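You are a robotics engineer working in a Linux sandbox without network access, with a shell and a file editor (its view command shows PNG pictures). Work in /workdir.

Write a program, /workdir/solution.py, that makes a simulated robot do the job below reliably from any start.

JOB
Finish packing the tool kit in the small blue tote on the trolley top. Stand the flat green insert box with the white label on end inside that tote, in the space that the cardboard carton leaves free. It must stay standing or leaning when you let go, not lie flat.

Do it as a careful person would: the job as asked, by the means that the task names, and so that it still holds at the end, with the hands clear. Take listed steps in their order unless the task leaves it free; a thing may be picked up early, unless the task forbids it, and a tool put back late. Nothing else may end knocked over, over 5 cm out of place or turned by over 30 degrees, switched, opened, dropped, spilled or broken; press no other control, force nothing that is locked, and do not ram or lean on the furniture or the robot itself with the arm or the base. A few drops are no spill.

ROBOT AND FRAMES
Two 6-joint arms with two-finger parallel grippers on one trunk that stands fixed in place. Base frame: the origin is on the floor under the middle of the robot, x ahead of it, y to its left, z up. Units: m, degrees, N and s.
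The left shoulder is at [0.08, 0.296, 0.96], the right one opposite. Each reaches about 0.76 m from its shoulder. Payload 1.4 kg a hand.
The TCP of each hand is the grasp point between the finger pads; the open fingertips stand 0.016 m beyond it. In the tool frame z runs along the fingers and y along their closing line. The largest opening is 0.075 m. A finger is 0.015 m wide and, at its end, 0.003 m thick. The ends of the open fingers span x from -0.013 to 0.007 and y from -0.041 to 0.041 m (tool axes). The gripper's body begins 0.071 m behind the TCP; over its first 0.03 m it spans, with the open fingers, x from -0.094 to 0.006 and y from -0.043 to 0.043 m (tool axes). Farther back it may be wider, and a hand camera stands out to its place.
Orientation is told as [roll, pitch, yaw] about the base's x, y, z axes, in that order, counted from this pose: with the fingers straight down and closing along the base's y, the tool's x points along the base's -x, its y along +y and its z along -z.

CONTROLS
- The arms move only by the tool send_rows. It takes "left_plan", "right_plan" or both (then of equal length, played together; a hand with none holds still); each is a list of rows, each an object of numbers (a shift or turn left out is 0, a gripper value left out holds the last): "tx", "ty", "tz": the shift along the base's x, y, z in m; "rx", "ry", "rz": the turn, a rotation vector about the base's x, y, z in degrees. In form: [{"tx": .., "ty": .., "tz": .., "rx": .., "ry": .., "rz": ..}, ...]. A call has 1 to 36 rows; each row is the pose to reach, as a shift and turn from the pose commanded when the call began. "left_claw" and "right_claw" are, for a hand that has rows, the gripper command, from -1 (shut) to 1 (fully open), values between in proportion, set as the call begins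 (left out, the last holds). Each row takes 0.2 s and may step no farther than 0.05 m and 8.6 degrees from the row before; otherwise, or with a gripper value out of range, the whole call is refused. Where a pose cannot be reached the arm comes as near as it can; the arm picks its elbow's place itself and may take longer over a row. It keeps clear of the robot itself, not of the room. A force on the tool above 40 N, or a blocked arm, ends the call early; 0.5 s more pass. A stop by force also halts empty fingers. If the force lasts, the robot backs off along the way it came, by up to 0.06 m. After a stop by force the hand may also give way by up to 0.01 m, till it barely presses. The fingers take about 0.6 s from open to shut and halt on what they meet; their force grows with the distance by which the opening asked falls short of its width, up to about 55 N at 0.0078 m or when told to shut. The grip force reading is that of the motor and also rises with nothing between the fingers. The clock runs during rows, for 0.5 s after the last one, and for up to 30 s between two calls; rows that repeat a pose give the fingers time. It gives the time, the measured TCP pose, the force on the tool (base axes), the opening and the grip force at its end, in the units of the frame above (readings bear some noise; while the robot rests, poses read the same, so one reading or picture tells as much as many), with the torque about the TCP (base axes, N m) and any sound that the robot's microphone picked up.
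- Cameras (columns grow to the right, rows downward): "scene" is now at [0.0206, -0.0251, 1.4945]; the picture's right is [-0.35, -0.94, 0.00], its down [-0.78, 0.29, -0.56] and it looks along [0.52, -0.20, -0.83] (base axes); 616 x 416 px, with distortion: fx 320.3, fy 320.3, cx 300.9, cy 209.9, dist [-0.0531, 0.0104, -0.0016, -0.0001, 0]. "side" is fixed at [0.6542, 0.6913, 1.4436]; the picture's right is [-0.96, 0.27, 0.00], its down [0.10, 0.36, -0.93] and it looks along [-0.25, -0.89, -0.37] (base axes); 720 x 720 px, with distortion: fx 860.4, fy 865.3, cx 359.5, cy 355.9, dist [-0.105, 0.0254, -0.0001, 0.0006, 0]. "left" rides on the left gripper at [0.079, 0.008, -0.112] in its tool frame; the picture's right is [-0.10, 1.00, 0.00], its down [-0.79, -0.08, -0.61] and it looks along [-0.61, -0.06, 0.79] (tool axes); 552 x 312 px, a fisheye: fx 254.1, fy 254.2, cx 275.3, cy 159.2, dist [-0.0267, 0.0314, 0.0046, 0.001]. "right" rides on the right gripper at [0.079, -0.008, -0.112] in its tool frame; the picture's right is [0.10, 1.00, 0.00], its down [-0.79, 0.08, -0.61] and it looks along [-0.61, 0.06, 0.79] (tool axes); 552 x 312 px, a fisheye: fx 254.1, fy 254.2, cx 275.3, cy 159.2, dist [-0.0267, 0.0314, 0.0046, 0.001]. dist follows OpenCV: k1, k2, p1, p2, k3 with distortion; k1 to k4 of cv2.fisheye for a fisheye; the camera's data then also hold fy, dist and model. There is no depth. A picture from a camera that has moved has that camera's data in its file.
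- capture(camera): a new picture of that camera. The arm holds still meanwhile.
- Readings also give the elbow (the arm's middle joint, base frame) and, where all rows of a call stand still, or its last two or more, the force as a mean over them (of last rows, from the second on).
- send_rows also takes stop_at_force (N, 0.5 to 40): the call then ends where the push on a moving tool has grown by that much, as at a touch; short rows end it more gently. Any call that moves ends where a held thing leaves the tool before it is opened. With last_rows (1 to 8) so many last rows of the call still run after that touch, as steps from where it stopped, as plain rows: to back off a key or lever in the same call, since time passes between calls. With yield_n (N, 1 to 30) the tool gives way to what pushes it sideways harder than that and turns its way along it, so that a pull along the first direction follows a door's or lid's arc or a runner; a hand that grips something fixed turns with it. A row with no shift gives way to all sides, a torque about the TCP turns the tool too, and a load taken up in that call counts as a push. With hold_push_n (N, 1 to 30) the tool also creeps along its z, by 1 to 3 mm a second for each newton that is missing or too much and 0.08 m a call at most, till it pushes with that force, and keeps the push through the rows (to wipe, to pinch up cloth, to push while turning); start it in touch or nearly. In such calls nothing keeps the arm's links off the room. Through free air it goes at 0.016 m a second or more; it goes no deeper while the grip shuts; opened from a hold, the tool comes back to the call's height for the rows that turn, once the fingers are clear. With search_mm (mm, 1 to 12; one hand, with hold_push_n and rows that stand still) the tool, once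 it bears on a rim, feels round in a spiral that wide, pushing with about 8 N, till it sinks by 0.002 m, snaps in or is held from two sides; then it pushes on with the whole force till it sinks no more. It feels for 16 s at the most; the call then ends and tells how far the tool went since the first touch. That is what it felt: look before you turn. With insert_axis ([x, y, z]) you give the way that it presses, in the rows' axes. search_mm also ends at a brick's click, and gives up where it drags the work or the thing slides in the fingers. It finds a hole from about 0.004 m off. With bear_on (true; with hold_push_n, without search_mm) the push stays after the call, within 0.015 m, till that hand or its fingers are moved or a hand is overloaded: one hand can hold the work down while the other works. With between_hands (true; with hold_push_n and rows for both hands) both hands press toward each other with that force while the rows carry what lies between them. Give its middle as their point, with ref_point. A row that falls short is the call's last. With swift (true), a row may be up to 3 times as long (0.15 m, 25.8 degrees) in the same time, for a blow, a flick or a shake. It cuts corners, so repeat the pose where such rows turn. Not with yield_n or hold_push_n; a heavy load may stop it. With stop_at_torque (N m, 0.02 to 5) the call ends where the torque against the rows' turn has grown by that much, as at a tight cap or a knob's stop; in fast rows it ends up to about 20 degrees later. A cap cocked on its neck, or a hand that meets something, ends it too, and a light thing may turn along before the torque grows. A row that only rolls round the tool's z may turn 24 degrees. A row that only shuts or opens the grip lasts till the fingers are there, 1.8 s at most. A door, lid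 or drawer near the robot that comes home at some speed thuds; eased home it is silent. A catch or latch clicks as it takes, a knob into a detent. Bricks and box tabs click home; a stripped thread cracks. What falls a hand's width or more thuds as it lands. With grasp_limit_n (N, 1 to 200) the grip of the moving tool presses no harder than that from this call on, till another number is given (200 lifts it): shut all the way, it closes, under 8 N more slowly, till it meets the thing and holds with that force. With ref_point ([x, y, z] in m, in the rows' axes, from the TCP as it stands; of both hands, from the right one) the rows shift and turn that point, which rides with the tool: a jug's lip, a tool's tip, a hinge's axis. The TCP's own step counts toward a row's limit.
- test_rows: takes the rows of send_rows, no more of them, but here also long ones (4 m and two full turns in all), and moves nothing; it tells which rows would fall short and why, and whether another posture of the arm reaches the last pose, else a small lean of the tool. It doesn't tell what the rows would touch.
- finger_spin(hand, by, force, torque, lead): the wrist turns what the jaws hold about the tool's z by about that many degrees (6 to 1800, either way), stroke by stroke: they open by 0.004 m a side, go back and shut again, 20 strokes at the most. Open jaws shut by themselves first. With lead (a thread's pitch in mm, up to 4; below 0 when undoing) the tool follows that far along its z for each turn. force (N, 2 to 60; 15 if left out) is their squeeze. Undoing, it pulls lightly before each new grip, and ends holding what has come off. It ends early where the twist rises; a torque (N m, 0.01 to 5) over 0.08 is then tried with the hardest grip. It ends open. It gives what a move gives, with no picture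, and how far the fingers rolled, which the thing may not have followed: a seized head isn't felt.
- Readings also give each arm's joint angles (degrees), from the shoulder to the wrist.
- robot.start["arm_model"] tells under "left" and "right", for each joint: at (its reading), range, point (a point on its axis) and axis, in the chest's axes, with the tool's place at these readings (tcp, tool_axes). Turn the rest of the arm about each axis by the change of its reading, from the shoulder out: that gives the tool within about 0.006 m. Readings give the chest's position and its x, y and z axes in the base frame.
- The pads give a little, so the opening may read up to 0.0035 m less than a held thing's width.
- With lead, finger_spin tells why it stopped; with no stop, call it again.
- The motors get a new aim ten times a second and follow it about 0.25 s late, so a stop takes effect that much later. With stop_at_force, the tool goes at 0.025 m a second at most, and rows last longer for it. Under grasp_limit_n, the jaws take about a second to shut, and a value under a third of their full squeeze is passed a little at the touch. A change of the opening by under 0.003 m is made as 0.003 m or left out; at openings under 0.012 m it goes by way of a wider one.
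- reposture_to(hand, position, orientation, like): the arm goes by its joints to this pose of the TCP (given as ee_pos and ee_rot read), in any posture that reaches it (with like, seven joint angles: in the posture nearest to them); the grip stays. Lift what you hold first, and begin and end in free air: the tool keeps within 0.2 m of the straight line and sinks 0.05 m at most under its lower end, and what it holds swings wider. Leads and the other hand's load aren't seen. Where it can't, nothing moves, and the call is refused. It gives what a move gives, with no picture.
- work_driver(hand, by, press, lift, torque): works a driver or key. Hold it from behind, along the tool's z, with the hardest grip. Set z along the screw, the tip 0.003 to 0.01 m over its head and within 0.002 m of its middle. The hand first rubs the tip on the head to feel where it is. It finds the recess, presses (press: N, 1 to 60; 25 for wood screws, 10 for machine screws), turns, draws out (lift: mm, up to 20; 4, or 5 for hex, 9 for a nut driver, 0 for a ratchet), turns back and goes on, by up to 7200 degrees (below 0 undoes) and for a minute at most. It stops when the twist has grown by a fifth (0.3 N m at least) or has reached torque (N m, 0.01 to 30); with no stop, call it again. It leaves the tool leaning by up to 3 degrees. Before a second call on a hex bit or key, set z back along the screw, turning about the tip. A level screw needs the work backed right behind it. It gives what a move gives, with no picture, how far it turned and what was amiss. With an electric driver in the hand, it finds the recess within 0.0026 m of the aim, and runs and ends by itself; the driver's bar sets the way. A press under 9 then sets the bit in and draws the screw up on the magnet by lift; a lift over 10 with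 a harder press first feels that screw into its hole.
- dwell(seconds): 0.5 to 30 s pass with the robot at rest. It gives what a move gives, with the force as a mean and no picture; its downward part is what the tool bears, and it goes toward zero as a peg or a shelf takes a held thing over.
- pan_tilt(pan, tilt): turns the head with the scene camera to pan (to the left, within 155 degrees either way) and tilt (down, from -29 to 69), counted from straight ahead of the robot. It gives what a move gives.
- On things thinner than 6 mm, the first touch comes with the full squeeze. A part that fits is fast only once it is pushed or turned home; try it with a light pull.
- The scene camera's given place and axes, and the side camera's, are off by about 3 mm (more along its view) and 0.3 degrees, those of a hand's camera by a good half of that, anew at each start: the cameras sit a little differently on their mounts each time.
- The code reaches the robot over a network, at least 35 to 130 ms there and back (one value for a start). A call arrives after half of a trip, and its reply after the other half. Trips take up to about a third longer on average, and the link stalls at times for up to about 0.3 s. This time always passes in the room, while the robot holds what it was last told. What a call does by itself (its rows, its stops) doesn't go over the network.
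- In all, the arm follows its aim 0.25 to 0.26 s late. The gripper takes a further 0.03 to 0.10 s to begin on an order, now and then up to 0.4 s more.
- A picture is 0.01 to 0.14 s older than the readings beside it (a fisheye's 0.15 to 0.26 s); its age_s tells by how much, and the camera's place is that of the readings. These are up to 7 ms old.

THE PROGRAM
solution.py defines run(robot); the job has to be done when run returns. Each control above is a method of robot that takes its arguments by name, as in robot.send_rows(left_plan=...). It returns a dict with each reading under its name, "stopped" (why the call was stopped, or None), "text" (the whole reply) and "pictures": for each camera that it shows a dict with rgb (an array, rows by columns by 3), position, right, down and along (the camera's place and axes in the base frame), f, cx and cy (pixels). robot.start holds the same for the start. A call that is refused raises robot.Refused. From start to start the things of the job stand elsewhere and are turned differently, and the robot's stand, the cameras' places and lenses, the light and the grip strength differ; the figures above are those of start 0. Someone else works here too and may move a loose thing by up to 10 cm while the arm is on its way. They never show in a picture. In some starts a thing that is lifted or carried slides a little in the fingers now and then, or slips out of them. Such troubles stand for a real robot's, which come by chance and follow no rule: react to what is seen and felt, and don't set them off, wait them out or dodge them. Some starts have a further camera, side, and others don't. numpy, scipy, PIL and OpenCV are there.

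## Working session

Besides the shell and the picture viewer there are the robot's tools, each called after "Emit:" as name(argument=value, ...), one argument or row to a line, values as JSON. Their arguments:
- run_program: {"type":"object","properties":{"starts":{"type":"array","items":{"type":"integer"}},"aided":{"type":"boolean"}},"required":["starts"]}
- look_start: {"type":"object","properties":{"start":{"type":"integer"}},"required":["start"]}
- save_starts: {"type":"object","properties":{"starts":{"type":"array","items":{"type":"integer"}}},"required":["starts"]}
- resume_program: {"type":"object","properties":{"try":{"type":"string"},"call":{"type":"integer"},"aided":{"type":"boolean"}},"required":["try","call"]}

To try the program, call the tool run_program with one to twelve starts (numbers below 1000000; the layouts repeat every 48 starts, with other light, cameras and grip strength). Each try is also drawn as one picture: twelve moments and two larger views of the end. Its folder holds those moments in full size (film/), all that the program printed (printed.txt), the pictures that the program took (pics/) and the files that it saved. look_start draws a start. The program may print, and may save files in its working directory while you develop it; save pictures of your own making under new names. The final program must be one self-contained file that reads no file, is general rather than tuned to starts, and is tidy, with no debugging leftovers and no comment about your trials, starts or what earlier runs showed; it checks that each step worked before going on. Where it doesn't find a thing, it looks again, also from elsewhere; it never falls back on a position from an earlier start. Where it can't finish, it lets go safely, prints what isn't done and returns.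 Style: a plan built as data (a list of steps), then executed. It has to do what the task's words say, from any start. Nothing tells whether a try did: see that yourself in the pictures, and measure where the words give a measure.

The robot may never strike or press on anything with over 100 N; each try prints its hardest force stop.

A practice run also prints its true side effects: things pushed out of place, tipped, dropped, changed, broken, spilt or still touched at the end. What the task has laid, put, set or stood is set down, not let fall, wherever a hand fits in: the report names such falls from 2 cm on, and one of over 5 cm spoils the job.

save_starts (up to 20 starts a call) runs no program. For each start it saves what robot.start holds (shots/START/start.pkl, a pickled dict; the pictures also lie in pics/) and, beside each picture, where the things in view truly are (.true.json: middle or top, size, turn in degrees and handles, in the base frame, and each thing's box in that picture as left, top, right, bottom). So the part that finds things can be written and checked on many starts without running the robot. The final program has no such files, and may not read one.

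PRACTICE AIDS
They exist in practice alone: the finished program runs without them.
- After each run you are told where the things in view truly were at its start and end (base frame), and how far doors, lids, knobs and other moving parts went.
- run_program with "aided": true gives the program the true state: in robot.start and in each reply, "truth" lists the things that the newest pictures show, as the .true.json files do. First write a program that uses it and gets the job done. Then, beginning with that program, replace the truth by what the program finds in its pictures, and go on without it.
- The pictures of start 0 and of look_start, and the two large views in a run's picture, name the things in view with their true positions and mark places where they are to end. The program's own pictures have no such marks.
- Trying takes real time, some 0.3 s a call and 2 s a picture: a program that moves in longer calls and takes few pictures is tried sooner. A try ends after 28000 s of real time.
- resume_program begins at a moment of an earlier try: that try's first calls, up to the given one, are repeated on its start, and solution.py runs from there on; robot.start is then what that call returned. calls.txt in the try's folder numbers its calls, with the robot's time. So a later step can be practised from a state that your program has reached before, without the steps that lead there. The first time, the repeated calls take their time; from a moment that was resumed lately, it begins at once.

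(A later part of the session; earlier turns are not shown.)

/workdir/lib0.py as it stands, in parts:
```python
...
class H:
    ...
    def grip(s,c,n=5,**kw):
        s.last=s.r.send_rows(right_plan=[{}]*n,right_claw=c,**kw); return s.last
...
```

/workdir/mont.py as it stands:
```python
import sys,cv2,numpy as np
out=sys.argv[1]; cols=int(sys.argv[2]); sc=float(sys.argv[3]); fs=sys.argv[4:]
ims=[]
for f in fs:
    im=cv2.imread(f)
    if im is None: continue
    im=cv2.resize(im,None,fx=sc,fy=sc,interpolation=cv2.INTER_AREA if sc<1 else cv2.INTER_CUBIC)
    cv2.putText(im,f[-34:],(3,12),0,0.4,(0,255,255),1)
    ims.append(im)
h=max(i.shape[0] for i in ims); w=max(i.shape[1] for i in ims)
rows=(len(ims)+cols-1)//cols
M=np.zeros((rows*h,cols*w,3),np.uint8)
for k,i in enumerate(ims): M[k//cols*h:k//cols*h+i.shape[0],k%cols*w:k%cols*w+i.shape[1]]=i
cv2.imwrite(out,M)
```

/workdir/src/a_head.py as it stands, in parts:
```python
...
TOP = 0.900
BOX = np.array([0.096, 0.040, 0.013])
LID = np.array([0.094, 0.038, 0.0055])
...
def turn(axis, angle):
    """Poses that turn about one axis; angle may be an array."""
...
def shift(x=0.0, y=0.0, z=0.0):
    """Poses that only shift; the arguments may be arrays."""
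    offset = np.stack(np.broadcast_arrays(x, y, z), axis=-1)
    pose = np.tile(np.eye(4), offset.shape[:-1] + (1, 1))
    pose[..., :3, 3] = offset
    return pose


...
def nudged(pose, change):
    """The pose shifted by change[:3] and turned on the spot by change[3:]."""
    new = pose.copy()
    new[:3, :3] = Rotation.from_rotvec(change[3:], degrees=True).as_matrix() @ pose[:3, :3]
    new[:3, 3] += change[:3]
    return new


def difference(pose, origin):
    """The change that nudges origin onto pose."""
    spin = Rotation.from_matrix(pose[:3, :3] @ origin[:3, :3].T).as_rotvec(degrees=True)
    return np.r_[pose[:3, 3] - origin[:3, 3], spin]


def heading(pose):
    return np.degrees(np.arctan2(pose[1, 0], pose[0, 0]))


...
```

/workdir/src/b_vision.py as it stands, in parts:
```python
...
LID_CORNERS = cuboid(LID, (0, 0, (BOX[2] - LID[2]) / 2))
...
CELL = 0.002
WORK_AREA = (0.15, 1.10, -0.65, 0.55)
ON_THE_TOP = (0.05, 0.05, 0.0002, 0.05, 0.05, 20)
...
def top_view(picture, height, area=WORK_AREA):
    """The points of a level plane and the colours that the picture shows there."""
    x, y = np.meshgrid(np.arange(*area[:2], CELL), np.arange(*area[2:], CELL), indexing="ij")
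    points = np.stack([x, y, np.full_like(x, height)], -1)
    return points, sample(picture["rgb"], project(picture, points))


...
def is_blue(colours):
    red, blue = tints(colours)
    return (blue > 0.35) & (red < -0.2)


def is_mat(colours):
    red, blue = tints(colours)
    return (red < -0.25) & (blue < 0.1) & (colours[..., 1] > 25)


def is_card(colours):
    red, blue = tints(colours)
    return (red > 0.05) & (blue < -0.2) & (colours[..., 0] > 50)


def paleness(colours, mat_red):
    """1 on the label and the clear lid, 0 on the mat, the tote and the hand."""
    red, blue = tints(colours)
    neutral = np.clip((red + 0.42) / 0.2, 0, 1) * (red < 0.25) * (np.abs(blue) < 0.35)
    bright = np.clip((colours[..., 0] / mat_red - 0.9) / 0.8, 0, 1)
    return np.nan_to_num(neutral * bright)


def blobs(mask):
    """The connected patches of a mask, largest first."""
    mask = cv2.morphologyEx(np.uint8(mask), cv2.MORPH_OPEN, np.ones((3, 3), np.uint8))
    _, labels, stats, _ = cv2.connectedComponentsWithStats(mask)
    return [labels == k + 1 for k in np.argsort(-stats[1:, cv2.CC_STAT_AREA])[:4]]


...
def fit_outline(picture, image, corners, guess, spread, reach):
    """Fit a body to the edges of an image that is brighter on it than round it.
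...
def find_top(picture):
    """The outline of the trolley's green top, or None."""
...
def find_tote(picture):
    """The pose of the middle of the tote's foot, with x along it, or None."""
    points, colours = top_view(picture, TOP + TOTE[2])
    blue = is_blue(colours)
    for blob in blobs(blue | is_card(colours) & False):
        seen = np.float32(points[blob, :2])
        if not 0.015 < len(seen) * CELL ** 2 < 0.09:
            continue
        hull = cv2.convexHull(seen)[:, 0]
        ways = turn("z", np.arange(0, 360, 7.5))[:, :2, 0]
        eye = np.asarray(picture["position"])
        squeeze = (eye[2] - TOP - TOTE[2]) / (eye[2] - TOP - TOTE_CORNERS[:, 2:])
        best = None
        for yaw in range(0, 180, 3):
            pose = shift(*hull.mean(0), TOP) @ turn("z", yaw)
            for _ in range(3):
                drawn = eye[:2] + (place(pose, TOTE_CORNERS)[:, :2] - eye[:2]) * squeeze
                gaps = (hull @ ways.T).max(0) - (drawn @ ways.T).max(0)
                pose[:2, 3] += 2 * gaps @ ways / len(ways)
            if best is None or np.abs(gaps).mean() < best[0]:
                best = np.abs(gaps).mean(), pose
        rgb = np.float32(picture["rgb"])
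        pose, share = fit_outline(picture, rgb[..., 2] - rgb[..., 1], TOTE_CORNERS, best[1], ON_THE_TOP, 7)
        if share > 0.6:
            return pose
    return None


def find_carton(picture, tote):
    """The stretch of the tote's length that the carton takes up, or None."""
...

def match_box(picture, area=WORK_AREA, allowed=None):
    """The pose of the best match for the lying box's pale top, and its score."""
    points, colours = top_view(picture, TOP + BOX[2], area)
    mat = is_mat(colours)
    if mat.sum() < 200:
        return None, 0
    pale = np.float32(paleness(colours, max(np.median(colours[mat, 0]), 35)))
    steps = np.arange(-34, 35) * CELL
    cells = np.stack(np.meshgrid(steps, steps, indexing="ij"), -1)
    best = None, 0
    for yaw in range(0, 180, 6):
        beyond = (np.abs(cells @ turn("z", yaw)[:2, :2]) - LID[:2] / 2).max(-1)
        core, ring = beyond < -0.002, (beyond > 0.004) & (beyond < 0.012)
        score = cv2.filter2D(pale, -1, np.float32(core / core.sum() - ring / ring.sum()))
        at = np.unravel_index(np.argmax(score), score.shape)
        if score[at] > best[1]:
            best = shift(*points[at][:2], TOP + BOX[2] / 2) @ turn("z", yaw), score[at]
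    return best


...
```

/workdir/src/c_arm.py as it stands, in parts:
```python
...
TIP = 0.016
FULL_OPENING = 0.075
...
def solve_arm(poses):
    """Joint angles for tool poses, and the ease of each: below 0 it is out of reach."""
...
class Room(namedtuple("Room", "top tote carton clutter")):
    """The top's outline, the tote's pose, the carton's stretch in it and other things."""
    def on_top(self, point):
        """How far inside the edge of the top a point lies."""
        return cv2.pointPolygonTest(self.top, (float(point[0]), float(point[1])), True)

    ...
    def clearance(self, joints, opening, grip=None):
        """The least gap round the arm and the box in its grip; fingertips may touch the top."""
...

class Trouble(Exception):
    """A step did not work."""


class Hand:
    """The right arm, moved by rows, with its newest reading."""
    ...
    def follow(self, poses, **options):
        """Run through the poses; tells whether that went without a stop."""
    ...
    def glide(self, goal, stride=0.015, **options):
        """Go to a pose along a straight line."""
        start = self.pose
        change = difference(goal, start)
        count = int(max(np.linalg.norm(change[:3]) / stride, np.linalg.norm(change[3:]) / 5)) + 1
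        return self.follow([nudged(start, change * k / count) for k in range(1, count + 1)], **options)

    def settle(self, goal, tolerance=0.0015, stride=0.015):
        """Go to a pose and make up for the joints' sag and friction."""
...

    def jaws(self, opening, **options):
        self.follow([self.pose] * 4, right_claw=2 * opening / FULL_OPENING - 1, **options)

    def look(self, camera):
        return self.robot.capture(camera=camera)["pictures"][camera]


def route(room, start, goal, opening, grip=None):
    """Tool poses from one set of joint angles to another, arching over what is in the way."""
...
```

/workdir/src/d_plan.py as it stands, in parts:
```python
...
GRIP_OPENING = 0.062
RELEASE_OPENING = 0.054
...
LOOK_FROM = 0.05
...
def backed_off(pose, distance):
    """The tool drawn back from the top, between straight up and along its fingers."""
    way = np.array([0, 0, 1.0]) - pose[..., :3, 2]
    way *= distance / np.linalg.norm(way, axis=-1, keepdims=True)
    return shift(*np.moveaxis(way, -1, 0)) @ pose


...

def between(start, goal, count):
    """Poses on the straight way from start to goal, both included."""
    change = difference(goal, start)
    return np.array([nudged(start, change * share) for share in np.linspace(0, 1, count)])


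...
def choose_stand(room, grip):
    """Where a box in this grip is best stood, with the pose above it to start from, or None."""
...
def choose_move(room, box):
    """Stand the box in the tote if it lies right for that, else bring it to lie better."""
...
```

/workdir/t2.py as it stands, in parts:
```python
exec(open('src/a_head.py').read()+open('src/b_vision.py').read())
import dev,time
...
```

```bash
cd /workdir; python - <<'EOF'
import re
s=open('src/b_vision.py').read()
s=s.replace("""    blue = is_blue(colours)
    for blob in blobs(blue | is_card(colours) & False):
""","""    for blob in blobs(is_blue(colours)):
""")
a=s.index('def match_box')
s=s[:a]+'''def match_box(picture, height, area):
    """Level poses at which the picture shows something like the box's pale top, best first."""
    points, colours = top_view(picture, height + BOX[2], area)
    mat = is_mat(colours)
    pale = np.float32(paleness(colours, max(np.median(colours[mat, 0]), 35) if mat.any() else 35))
    steps = np.arange(-34, 35) * CELL
    cells = np.stack(np.meshgrid(steps, steps, indexing="ij"), -1)
    yaws, scores = range(0, 180, 6), []
    for yaw in yaws:
        beyond = (np.abs(cells @ turn("z", yaw)[:2, :2]) - LID[:2] / 2).max(-1)
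        core, ring = beyond < -0.002, (beyond > 0.004) & (beyond < 0.012)
        scores.append(cv2.filter2D(pale, -1, np.float32(core / core.sum() - ring / ring.sum())))
    best = np.max(scores, 0)
    while best.max() > 0.45:
        at = np.unravel_index(np.argmax(best), best.shape)
        yield shift(*points[at][:2], height + BOX[2] / 2) @ turn("z", yaws[np.argmax([s[at] for s in scores])])
        best[np.linalg.norm(points - points[at], axis=-1) < 0.05] = 0


def fit_box(picture, guess, spread, reach):
    """The box's pose near a guess and the share of its lid's outline that was found."""
    return fit_outline(picture, picture["rgb"][..., ::2].min(-1), LID_CORNERS, guess, spread, reach)


def seen_from(picture, frame):
    """The same picture with its camera told in another frame."""
    axes = {name: np.asarray(picture[name]) @ frame[:3, :3] for name in ("right", "down", "along")}
    return {**picture, **axes, "position": (picture["position"] - frame[:3, 3]) @ frame[:3, :3]}


'''
open('src/b_vision.py','w').write(s)
EOF
cat > src/e_steps.py <<'EOF'
# --------------------------------------------------------------- the steps

PARK = np.array([-6.0, -28, 85, 75, 90, 0])
HEAD_VIEWS = [(-15, 48), (-32, 44), (5, 52)]
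GRIP_FORCE = 20
IN_SIGHT = (0.02, 0.02, 0.008, 4, 4, 10)
IN_THE_FINGERS = (0.012, 0.002, 0.008, 2, 15, 2)
ROUNDS = 12


class Job:
    """What is known of the work place, and the steps that act on it."""

    def __init__(self, robot):
        self.robot, self.hand = robot, Hand(robot)
        self.room = self.box = self.grip = self.stand = None

    def park(self):
        hand = self.hand
        if self.room is None and hand.pose[2, 3] < TOP + 0.1:
            hand.glide(shift(-0.02, 0, TOP + 0.1 - hand.pose[2, 3]) @ hand.pose, 0.03)
        hand.travel(self.room, PARK)

    def survey(self):
        for pan, tilt in HEAD_VIEWS:
            self.robot.pan_tilt(pan=pan, tilt=tilt)
            picture = self.hand.look("scene")
            top, tote = find_top(picture), find_tote(picture)
            carton = tote is not None and find_carton(picture, tote)
            if top is None or not carton:
                continue
            self.room = Room(top, tote, carton, [])
            for guess in match_box(picture, TOP, WORK_AREA):
                if self.room.on_top(guess[:2, 3]) > 0:
                    self.box, share = fit_box(picture, guess, ON_THE_TOP, 4)
                    if share > 0.6:
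                        return
        raise Trouble("the box or the tote is not to be seen")

    def go_over(self, move):
        self.hand.travel(self.room, solve_arm(backed_off(self.box @ move.grip, LOOK_FROM))[0],
                         right_claw=claw(move.opening))

    def sight(self, expected, tolerance):
        """The box's pose as the hand's camera sees it."""
        picture = self.hand.look("right")
        x, y, z = expected[:3, 3]
        guesses = [expected]
        for guess in match_box(picture, z - BOX[2] / 2, (x - 0.12, x + 0.12, y - 0.12, y + 0.12)):
            guesses.append(guess if guess[:3, 0] @ expected[:3, 0] > 0 else guess @ turn("z", 180))
        seen, share = max((fit_box(picture, guess, IN_SIGHT, 10) for guess in guesses), key=lambda fit: fit[1])
        note('sight', share, difference(seen, expected))
        if share < 0.55 or np.linalg.norm(seen[:3, 3] - expected[:3, 3]) > tolerance:
            raise Trouble("the box is not where it was")
        return seen

    def aim(self, move):
        hand = self.hand
        seen = self.sight(self.box, 0.035)
        for distance in (0.022, 0, 0):
            goal = within_reach(backed_off(seen @ move.grip, distance), self.box @ move.grip)
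            hand.settle(goal)
            seen = self.sight(seen, 0.015)
            self.grip = np.linalg.inv(seen) @ hand.pose
            miss = np.abs((self.grip @ shift(z=TIP) - move.grip @ shift(z=TIP))[:3, 3])
            note('miss', miss)
            if np.all(miss < (0.004, 0.004, 0.002)):
                return
        if np.any(miss > (0.008, 0.008, 0.005)):
            raise Trouble("the fingers do not get to the box")

    def check_hold(self):
        if abs(self.hand.opening - BOX[1]) > 0.005:
            self.grip = None
            raise Trouble("the box is not in the fingers")

    def grasp(self):
        self.hand.jaws(0, grasp_limit_n=GRIP_FORCE)
        self.check_hold()

    def lift(self, height):
        self.hand.glide(shift(z=height) @ self.hand.pose, 0.01)
        self.check_hold()

    def measure_grip(self):
        picture = seen_from(self.hand.look("right"), self.hand.pose)
        held, share = fit_box(picture, np.linalg.inv(self.grip), IN_THE_FINGERS, 14)
        note('held', share, difference(held, np.linalg.inv(self.grip)))
        if share > 0.5:
            self.grip = np.linalg.inv(held)

    def carry(self, move):
        hand = self.hand
        goal = shift(z=0.02) @ move.goal @ move.grip
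        way = between(hand.pose, goal, 25)
        joints, ease = solve_arm(way)
        if ease.min() > 0 and np.abs(np.diff(joints, axis=0)).max() < 20 and \
                self.room.clearance(joints, BOX[1], self.grip).min() > 0.008:
            hand.glide(goal)
        else:
            hand.travel(self.room, solve_arm(goal)[0], self.grip)
        self.check_hold()

    def set_down(self, move):
        self.hand.settle(shift(z=0.012) @ move.goal @ self.grip, 0.003)
        self.hand.glide(shift(z=-0.015) @ self.hand.pose, 0.005)

    def let_go(self, opening):
        self.hand.jaws(opening)
        self.grip = None

    def back_off(self):
        self.hand.glide(backed_off(self.hand.pose, LOOK_FROM))

    def rake(self, move):
        self.hand.glide(shift(*(move.goal - self.box)[:3, 3]) @ self.hand.pose, 0.008)
        self.hand.glide(shift(*(self.box - move.goal)[:3, 3] * 0.1) @ self.hand.pose, 0.008)
        self.grip = None

    def tip_upright(self):
        self.stand, leeway = choose_stand(self.room, self.grip)
        note('stand', leeway, self.stand and self.stand.final[:3, 3])
        if self.stand is None:
            raise Trouble("the box cannot be stood from this grip")
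        self.hand.travel(self.room, solve_arm(self.stand.above)[0], self.grip)
        self.check_hold()
        self.hand.settle(self.stand.above, 0.003)

    def lower(self):
        way = between(self.stand.above, self.stand.final, 5)
        for pose in way[1:]:
            self.hand.look("right"); self.hand.look("scene"); self.hand.look("side")
            self.hand.settle(shift(z=0.008) @ pose, 0.003, 0.01)
            self.check_hold()
        self.hand.glide(shift(z=-0.014) @ self.hand.pose, 0.005)
        self.hand.look("right"); self.hand.look("scene"); self.hand.look("side")

    def draw_out(self):
        hand = self.hand
        hand.glide(hand.pose @ shift(z=-0.03), 0.008)
        hand.glide(shift(z=0.08) @ hand.pose @ shift(z=-0.02))


def plan_for(move):
    """The steps of one round as (title, action, arguments)."""
    reach = [("go over the box", Job.go_over, [move]),
             ("bring the fingers down", Job.aim, [move])]
    pick = reach + [("grasp the box", Job.grasp, []),
                    ("lift it", Job.lift, [0.02]),
                    ("see how it sits in the fingers", Job.measure_grip, [])]
    leave = [("back off", Job.back_off, [])]
    return {
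        "rake": reach + [("draw the box nearer", Job.rake, [move])] + leave,
        "carry": pick + [("carry it to a better place", Job.carry, [move]),
                         ("set it down", Job.set_down, [move]),
                         ("let go", Job.let_go, [GRIP_OPENING])] + leave,
        "stand": pick + [("tip it upright over the tote", Job.tip_upright, []),
                         ("see how it sits in the fingers", Job.measure_grip, []),
                         ("lower it to the tote's floor", Job.lower, []),
                         ("let go", Job.let_go, [RELEASE_OPENING]),
                         ("draw the hand out", Job.draw_out, [])],
    }[move.kind]


def run(robot):
    job = Job(robot)
    for _ in range(5):
        try:
            job.park()
            job.survey()
            move = choose_move(job.room, job.box)
            note('MOVE', move.kind, job.box[:3, 3], heading(job.box), move.grip[:3, 3], move.grip[:3, 2], move.goal is not None and move.goal[:2, 3])
            for title, action, arguments in plan_for(move):
                action(job, *arguments)
                note('STEP', title, job)
            if move.kind == "stand":
                job.park()
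                job.hand.look("scene")
                return
        except Trouble as trouble:
            print("Trouble:", trouble)
            job.hand.look("scene"); job.hand.look("right"); job.hand.look("side")
            job.let_go(GRIP_OPENING)
            job.back_off()
EOF
python - <<'EOF'
s=open('/workdir/src/c_arm.py').read()
s=s.replace('''    def jaws(self, opening, **options):
        self.follow([self.pose] * 4, right_claw=2 * opening / FULL_OPENING - 1, **options)
''','''    def travel(self, room, joints, grip=None, **options):
        """Go to a set of joint angles, clear of what stands in the room."""
        if not self.follow(route(room, self.joints, joints, self.opening, grip), **options):
            raise Trouble(self.reading["stopped"])

    def jaws(self, opening, **options):
        self.follow([self.pose] * 4, right_claw=claw(opening), **options)
''')
s=s.replace('''class Trouble(Exception):''','''def claw(opening):
    return 2 * opening / FULL_OPENING - 1


class Trouble(Exception):''')
open('/workdir/src/c_arm.py','w').write(s)
s=open('/workdir/src/d_plan.py').read()
s=s.replace('''def between(start''','''def within_reach(goal, planned):
    """The goal, turned about the fingertips toward the planned attitude as far as the reach asks."""
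    spin = difference(planned, goal) * (0, 0, 0, 1, 1, 1)
    poses = np.array([nudged(goal @ shift(z=TIP), spin * share) for share in (0, 0.4, 0.7, 1)]) @ shift(z=-TIP)
    return poses[np.argmax(np.minimum(solve_arm(poses)[1], 0.008))]


def between(start''')
open('/workdir/src/d_plan.py','w').write(s)
EOF
cat > src/z_dev.py <<'EOF'


# ---- development wrapper
import pickle
LOG=[]
class Spy:
    def __init__(s,r): s.r=r; s.start=r.start; s.Refused=r.Refused
    def __getattr__(s,n):
        f=getattr(s.r,n)
        def g(**kw):
            o=f(**kw); LOG.append((n,kw,o))
            if o.get('stopped'): print('   STOP',len(LOG),o['stopped'])
            if n=='capture':
                out=[]
                for t in o.get('truth',[]):
                    if t['name']=='carbide insert box': out.append(('box',t['centre'],t['yaw'],t['tilt'],t['foot_top_z']))
                    if t['name']=='small parts tote': out.append(('tote',t['centre'][:2],t['yaw']))
                if out: print('      [%d %s]'%(len(LOG),kw['camera']),*out)
            return o
        return g
def note(*a):
    if a[0]=='STEP':
        h=a[2].hand; l=h.reading
        print('%d %s: t'%(len(LOG),a[1]),l['t'],l['right_ee_pos'],l['right_ee_rot'],'F',l['right_ft_force'],'w',l['right_gripper_width'],l['right_grasp_force'],'q',h.joints)
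    else: print('  ',len(LOG),*[round(float(x),3) if isinstance(x,(float,np.floating)) else x for x in a])
real_run=run
def run(robot):
    np.set_printoptions(precision=4,suppress=True,linewidth=200)
    robot=Spy(robot)
    try: real_run(robot)
    finally: pickle.dump((robot.start,LOG),open('log.pkl','wb'))
EOF
cat > mk.sh <<'EOF'
cd /workdir; cat src/a_head.py src/b_vision.py src/c_arm.py src/d_plan.py src/e_steps.py src/z_dev.py > solution.py; python -c "exec(open('solution.py').read())"
EOF
sh mk.sh; df -h /workdir | tail -1
```

```text
/dev/vda        252G  1.5G   80G   2% /
```

Emit:
run_program(
  starts=[0],
  aided=true,
)

```text
start 0: the program ran to its end; ended at 90 s after 78 calls; force stops 0; side effects: none; picture: runs/005_start0/film.png
truly, at the start (base frame, m): carbide insert box middle [0.477, -0.297, 0.906], turned 14.0 degrees; small parts tote middle [0.55, -0.031, 0.95], turned -90.0 degrees; circlips carton middle [0.55, -0.086, 0.925], turned -90.0 degrees; hand tap middle [0.429, -0.148, 0.526], turned 60.0 degrees; flange nut middle [0.43, 0.135, 0.528], turned -90.0 degrees; ring gauge middle [0.45, 0.335, 0.528], turned -90.0 degrees; steel bush middle [0.5, -0.255, 0.54], turned -90.0 degrees; hand tap middle [0.498, 0.203, 0.524], turned 40.0 degrees
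truly, at the end (base frame, m): carbide insert box middle [0.567, 0.005, 0.911], turned 180.0 degrees; small parts tote middle [0.551, -0.031, 0.95], turned -90.0 degrees; flange nut middle [0.43, 0.135, 0.528], turned -90.0 degrees; ring gauge middle [0.45, 0.335, 0.528], turned -90.0 degrees; hand tap middle [0.498, 0.203, 0.524], turned 40.0 degrees; circlips carton middle [0.55, -0.085, 0.925], turned -90.0 degrees
1  36.1 118.6  18.5]
      [46 right] ('box', [0.582, 0.003, 1.059], 170.0, 77, [1.01, 1.108]) ('tote', [0.55, -0.031], -90.0)
   46 held 0.609 [-0.0025  0.0002 -0.      0.0379  6.8909  1.1649]
46 see how it sits in the fingers: t 64.4 [0.5733, 0.0042, 1.1118] [7.3, -64.4, -2.9] F [-1.4, -1.0, -2.1] w 0.0398 16.9 q [ 37.1  37.1  46.1  36.1 118.6  18.5]
      [47 right] ('box', [0.582, 0.003, 1.059], 170.0, 77, [1.01, 1.108]) ('tote', [0.55, -0.031], -90.0)
      [48 scene] ('box', [0.582, 0.003, 1.059], 170.0, 77, [1.01, 1.108]) ('tote', [0.55, -0.031], -90.0)
      [49 side] ('box', [0.582, 0.003, 1.059], 170.0, 77, [1.01, 1.108]) ('tote', [0.55, -0.031], -90.0)
      [52 right] ('box', [0.582, 0.004, 1.036], 172.0, 73, [0.987, 1.084]) ('tote', [0.55, -0.031], -90.0)
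      [53 scene] ('box', [0.582, 0.004, 1.036], 172.0, 73, [0.987, 1.084]) ('tote', [0.55, -0.031], -90.0)
      [54 side] ('box', [0.582, 0.004, 1.036], 172.0, 73, [0.987, 1.084]) ('tote', [0.55, -0.031], -90.0)
      [57 right] ('box', [0.582, 0.003, 1.006], 173.0, 70, [0.959, 1.054]) ('tote', [0.55, -0.031], -90.0)
      [58 scene] ('box', [0.582, 0.003, 1.006], 173.0, 70, [0.959, 1.054]) ('tote', [0.55, -0.031], -90.0)
      [59 side] ('box', [0.582, 0.003, 1.006], 173.0, 70, [0.959, 1.054]) ('tote', [0.55, -0.031], -90.0)
      [65 right] ('box', [0.583, 0.002, 0.98], 174.0, 66, [0.933, 1.027]) ('tote', [0.55, -0.031], -90.0)
      [66 scene] ('box', [0.583, 0.002, 0.98], 174.0, 66, [0.933, 1.027]) ('tote', [0.55, -0.031], -90.0)
      [67 side] ('box', [0.583, 0.002, 0.98], 174.0, 66, [0.933, 1.027]) ('tote', [0.55, -0.031], -90.0)
      [71 right] ('box', [0.588, 0.003, 0.951], 174.0, 62, [0.905, 0.997]) ('tote', [0.551, -0.031], -90.0)
      [72 scene] ('box', [0.588, 0.003, 0.951], 174.0, 62, [0.905, 0.997]) ('tote', [0.551, -0.031], -90.0)
      [73 side] ('box', [0.588, 0.003, 0.951], 174.0, 62, [0.905, 0.997]) ('tote', [0.551, -0.031], -90.0)
73 lower it to the tote's floor: t 79.8 [0.5918, 0.0055, 0.9996] [7.1, -51.1, -2.7] F [-6.3, -4.6, 0.0] w 0.0398 16.3 q [ 34.   48.2  43.9  39.8 111.2  23.7]
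74 let go: t 81.9 [0.5916, 0.0058, 0.9992] [7.2, -51.1, -2.8] F [-4.2, -3.1, -0.1] w 0.0536 0.0 q [ 34.   48.2  44.   39.8 111.2  23.8]
76 draw the hand out: t 85.2 [0.5573, 0.0015, 1.0755] [6.9, -50.4, -2.6] F [-2.9, -2.8, -1.4] w 0.0536 0.1 q [ 35.7  51.6  18.   63.6 112.3  25.3]
      [78 scene] ('box', [0.567, 0.005, 0.911], 180.0, 0, [0.905, 0.918]) ('tote', [0.551, -0.031], -90.0)
```

```bash
cd /workdir; cat runs/005_start0/printed.txt; ls runs/005_start0/pics | grep png | tr '\n' ' '
```

```text
      [4 scene] ('box', [0.477, -0.297, 0.906], 14.0, 0, [0.9, 0.913]) ('tote', [0.55, -0.031], -90.0)
   4 MOVE carry [ 0.482  -0.2941  0.9065] 15.425 [-0.0028  0.      0.0115] [ 0.1736  0.     -0.9848] [ 0.445 -0.295]
5 go over the box: t 10.2 [0.4726, -0.2996, 0.9768] [-0.2, -11.7, 15.0] F [-10.2, -0.2, -3.8] w 0.0619 0.0 q [  0.5  31.3  64.4  72.9  87.3 -14.3]
      [6 right] ('box', [0.477, -0.297, 0.906], 14.0, 0, [0.9, 0.913]) ('tote', [0.55, -0.031], -90.0)
   6 sight 0.953 [ 0.0024 -0.0026  0.0016 -0.3213 -1.5609  3.1455]
      [12 right] ('box', [0.477, -0.297, 0.906], 14.0, 0, [0.9, 0.913]) ('tote', [0.55, -0.031], -90.0)
   12 sight 0.953 [-0.0021 -0.0011  0.0003  0.0908 -0.0403  0.0281]
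   12 miss [0.001  0.0001 0.0197]
      [14 right] ('box', [0.477, -0.297, 0.906], 14.0, 0, [0.9, 0.913]) ('tote', [0.55, -0.031], -90.0)
   14 sight 0.906 [-0.0004  0.0009 -0.0005 -0.6704 -0.5708  0.1773]
   14 miss [0.     0.0004 0.0005]
14 bring the fingers down: t 16.5 [0.4792, -0.2981, 0.9198] [-0.7, -11.2, 18.8] F [5.1, -0.1, 1.7] w 0.0619 0.1 q [  1.   32.9  74.9  61.3  87.3 -17.5]
15 grasp the box: t 19.8 [0.4796, -0.2989, 0.9198] [-0.8, -11.5, 18.8] F [5.9, 0.2, 1.6] w 0.0396 16.0 q [  0.9  32.5  75.5  60.7  87.3 -17.5]
16 lift it: t 21.1 [0.4777, -0.2978, 0.9344] [-0.7, -11.1, 18.9] F [-3.1, -0.7, -2.8] w 0.0396 16.7 q [  1.   32.4  72.3  64.5  87.3 -17.5]
      [17 right] ('box', [0.476, -0.298, 0.921], 14.0, 0, [0.915, 0.928]) ('tote', [0.55, -0.031], -90.0)
   17 held 0.812 [ 0.002  -0.0008 -0.0017  0.02   -0.6264  0.4043]
17 see how it sits in the fingers: t 21.1 [0.4777, -0.2978, 0.9344] [-0.7, -11.1, 18.9] F [-3.1, -0.7, -2.8] w 0.0396 16.7 q [  1.   32.4  72.3  64.5  87.3 -17.5]
18 carry it to a better place: t 25.1 [0.4467, -0.2902, 0.9397] [-0.4, -10.5, -59.2] F [5.5, 0.6, -0.1] w 0.0396 17.1 q [-0.1 26.  80.5 68.3 99.2 58.7]
21 set it down: t 28.3 [0.4452, -0.2961, 0.9198] [0.8, -9.0, -60.2] F [5.9, -0.3, 3.9] w 0.0396 17.0 q [-1.8 25.8 85.5 63.2 97.2 58. ]
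22 let go: t 30.2 [0.4459, -0.2961, 0.9196] [1.2, -9.2, -60.1] F [4.3, -0.3, 1.9] w 0.0616 0.0 q [-1.8 25.6 85.8 62.7 97.1 57.8]
23 back off: t 31.6 [0.4411, -0.2931, 0.9621] [0.8, -8.9, -59.9] F [-2.8, 0.0, -2.1] w 0.0616 0.1 q [-1.4 24.4 77.9 72.4 97.2 58.1]
      [26 scene] ('box', [0.446, -0.297, 0.906], -64.0, 0, [0.9, 0.913]) ('tote', [0.55, -0.031], -90.0)
   26 MOVE stand [ 0.4516 -0.294   0.9065] 116.551 [0.038  0.     0.0128] [-0.4384  0.     -0.8988] False
27 go over the box: t 42.8 [0.4274, -0.2516, 0.9675] [-0.7, 25.9, 116.0] F [-0.3, -1.6, 1.9] w 0.0616 0.1 q [ 25.1  17.4  95.5  65.9 115.9 -91.3]
      [28 right] ('box', [0.446, -0.297, 0.906], -64.0, 0, [0.9, 0.913]) ('tote', [0.55, -0.031], -90.0)
   28 sight 1.0 [-0.0004  0.0087  0.0019  0.8271  0.3934  2.9558]
      [30 right] ('box', [0.446, -0.297, 0.906], -64.0, 0, [0.9, 0.913]) ('tote', [0.55, -0.031], -90.0)
   30 sight 1.0 [-0.0015 -0.0002 -0.0024 -0.1196 -0.3208  0.2994]
   30 miss [0.004  0.0023 0.024 ]
      [33 right] ('box', [0.446, -0.297, 0.906], -64.0, 0, [0.9, 0.913]) ('tote', [0.55, -0.031], -90.0)
   33 sight 0.797 [-0.0008 -0.002  -0.003   7.3284  6.0178 -1.9261]
   33 miss [0.002  0.0013 0.0021]
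      [37 right] ('box', [0.446, -0.297, 0.906], -64.0, 0, [0.9, 0.913]) ('tote', [0.55, -0.031], -90.0)
   37 sight 0.844 [ 0.0016  0.0004 -0.0041  5.2707  0.1545  2.3113]
   37 miss [0.0011 0.0003 0.0006]
37 bring the fingers down: t 49.5 [0.4328, -0.2562, 0.9214] [1.9, 15.7, 118.5] F [-0.3, 0.5, -1.2] w 0.0616 0.1 q [ 20.1  20.7  97.6  61.3 105.8 -98.1]
38 grasp the box: t 52.6 [0.4328, -0.2564, 0.9203] [1.9, 15.7, 118.5] F [1.7, 0.7, 0.6] w 0.0398 17.5 q [ 20.1  20.7  97.8  61.1 105.9 -98.1]
39 lift it: t 54.0 [0.4304, -0.2582, 0.9314] [3.3, 15.6, 118.7] F [-3.3, -0.3, -2.9] w 0.0398 16.9 q [ 20.   20.6  95.4  64.9 105.9 -98.2]
      [40 right] ('box', [0.444, -0.299, 0.917], -64.0, 1, [0.91, 0.924]) ('tote', [0.55, -0.031], -90.0)
   40 held 0.766 [ 0.0012  0.     -0.0023  0.8356 -3.5555 -0.177 ]
40 see how it sits in the fingers: t 54.0 [0.4304, -0.2582, 0.9314] [3.3, 15.6, 118.7] F [-3.3, -0.3, -2.9] w 0.0398 16.9 q [ 20.   20.6  95.4  64.9 105.9 -98.2]
   40 stand 0.012 [0.5883 0.005  0.9946]
45 tip it upright over the tote: t 64.4 [0.5733, 0.0042, 1.1118] [7.3, -64.4, -2.9] F [-1.4, -1.0, -2.1] w 0.0398 16.9 q [ 37.1  37.1  46.1  36.1 118.6  18.5]
      [46 right] ('box', [0.582, 0.003, 1.059], 170.0, 77, [1.01, 1.108]) ('tote', [0.55, -0.031], -90.0)
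   46 held 0.609 [-0.0025  0.0002 -0.      0.0379  6.8909  1.1649]
46 see how it sits in the fingers: t 64.4 [0.5733, 0.0042, 1.1118] [7.3, -64.4, -2.9] F [-1.4, -1.0, -2.1] w 0.0398 16.9 q [ 37.1  37.1  46.1  36.1 118.6  18.5]
      [47 right] ('box', [0.582, 0.003, 1.059], 170.0, 77, [1.01, 1.108]) ('tote', [0.55, -0.031], -90.0)
      [48 scene] ('box', [0.582, 0.003, 1.059], 170.0, 77, [1.01, 1.108]) ('tote', [0.55, -0.031], -90.0)
      [49 side] ('box', [0.582, 0.003, 1.059], 170.0, 77, [1.01, 1.108]) ('tote', [0.55, -0.031], -90.0)
      [52 right] ('box', [0.582, 0.004, 1.036], 172.0, 73, [0.987, 1.084]) ('tote', [0.55, -0.031], -90.0)
      [53 scene] ('box', [0.582, 0.004, 1.036], 172.0, 73, [0.987, 1.084]) ('tote', [0.55, -0.031], -90.0)
      [54 side] ('box', [0.582, 0.004, 1.036], 172.0, 73, [0.987, 1.084]) ('tote', [0.55, -0.031], -90.0)
      [57 right] ('box', [0.582, 0.003, 1.006], 173.0, 70, [0.959, 1.054]) ('tote', [0.55, -0.031], -90.0)
      [58 scene] ('box', [0.582, 0.003, 1.006], 173.0, 70, [0.959, 1.054]) ('tote', [0.55, -0.031], -90.0)
      [59 side] ('box', [0.582, 0.003, 1.006], 173.0, 70, [0.959, 1.054]) ('tote', [0.55, -0.031], -90.0)
      [65 right] ('box', [0.583, 0.002, 0.98], 174.0, 66, [0.933, 1.027]) ('tote', [0.55, -0.031], -90.0)
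      [66 scene] ('box', [0.583, 0.002, 0.98], 174.0, 66, [0.933, 1.027]) ('tote', [0.55, -0.031], -90.0)
      [67 side] ('box', [0.583, 0.002, 0.98], 174.0, 66, [0.933, 1.027]) ('tote', [0.55, -0.031], -90.0)
      [71 right] ('box', [0.588, 0.003, 0.951], 174.0, 62, [0.905, 0.997]) ('tote', [0.551, -0.031], -90.0)
      [72 scene] ('box', [0.588, 0.003, 0.951], 174.0, 62, [0.905, 0.997]) ('tote', [0.551, -0.031], -90.0)
      [73 side] ('box', [0.588, 0.003, 0.951], 174.0, 62, [0.905, 0.997]) ('tote', [0.551, -0.031], -90.0)
73 lower it to the tote's floor: t 79.8 [0.5918, 0.0055, 0.9996] [7.1, -51.1, -2.7] F [-6.3, -4.6, 0.0] w 0.0398 16.3 q [ 34.   48.2  43.9  39.8 111.2  23.7]
74 let go: t 81.9 [0.5916, 0.0058, 0.9992] [7.2, -51.1, -2.8] F [-4.2, -3.1, -0.1] w 0.0536 0.0 q [ 34.   48.2  44.   39.8 111.2  23.8]
76 draw the hand out: t 85.2 [0.5573, 0.0015, 1.0755] [6.9, -50.4, -2.6] F [-2.9, -2.8, -1.4] w 0.0536 0.1 q [ 35.7  51.6  18.   63.6 112.3  25.3]
      [78 scene] ('box', [0.567, 0.005, 0.911], 180.0, 0, [0.905, 0.918]) ('tote', [0.551, -0.031], -90.0)
000_left.png 000_right.png 000_scene.png 000_side.png 005_scene.png 007_right.png 014_right.png 016_right.png 020_right.png 032_scene.png 035_right.png 037_right.png 040_right.png 045_right.png 049_right.png 056_right.png 057_right.png 058_scene.png 059_side.png 062_right.png 063_scene.png 064_side.png 067_right.png 068_scene.png 069_side.png 075_right.png 077_scene.png 078_side.png 082_right.png 083_scene.png 084_side.png 090_scene.png 
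```

View /workdir/runs/005_start0/film.png

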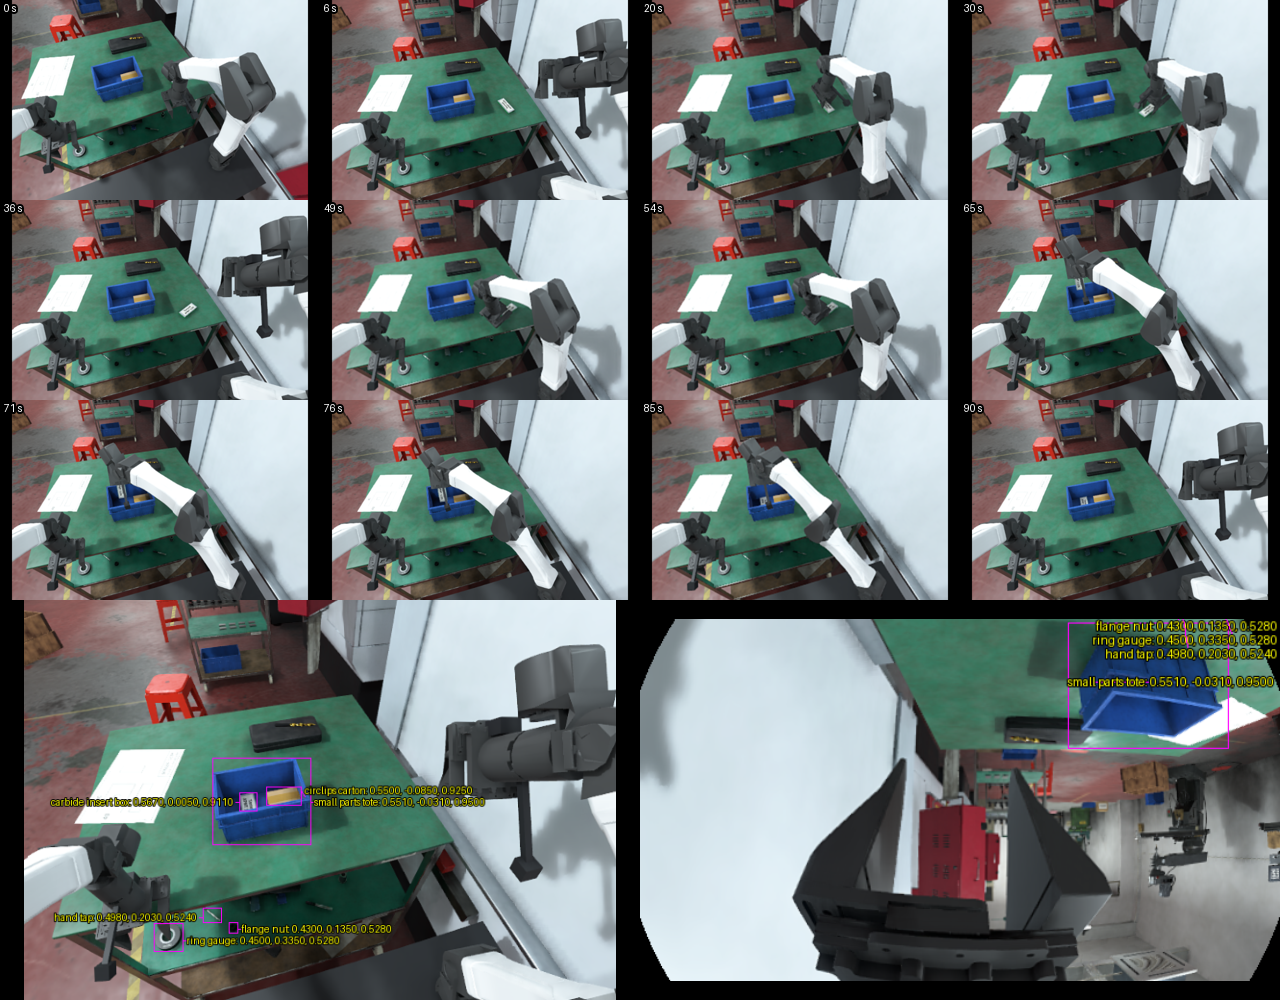

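```bash
cd /workdir; R=runs/005_start0/pics; python mont.py pics/m.png 3 1 $R/035_right.png $R/037_right.png $R/040_right.png $R/045_right.png $R/049_right.png $R/056_right.png $R/062_right.png $R/067_right.png $R/075_right.png $R/082_right.png $R/020_right.png $R/016_right.png; python mont.py pics/m2.png 3 0.7 $R/059_side.png $R/078_side.png $R/084_side.png $R/058_scene.png $R/077_scene.png $R/083_scene.png
```

```text
(no output)
```

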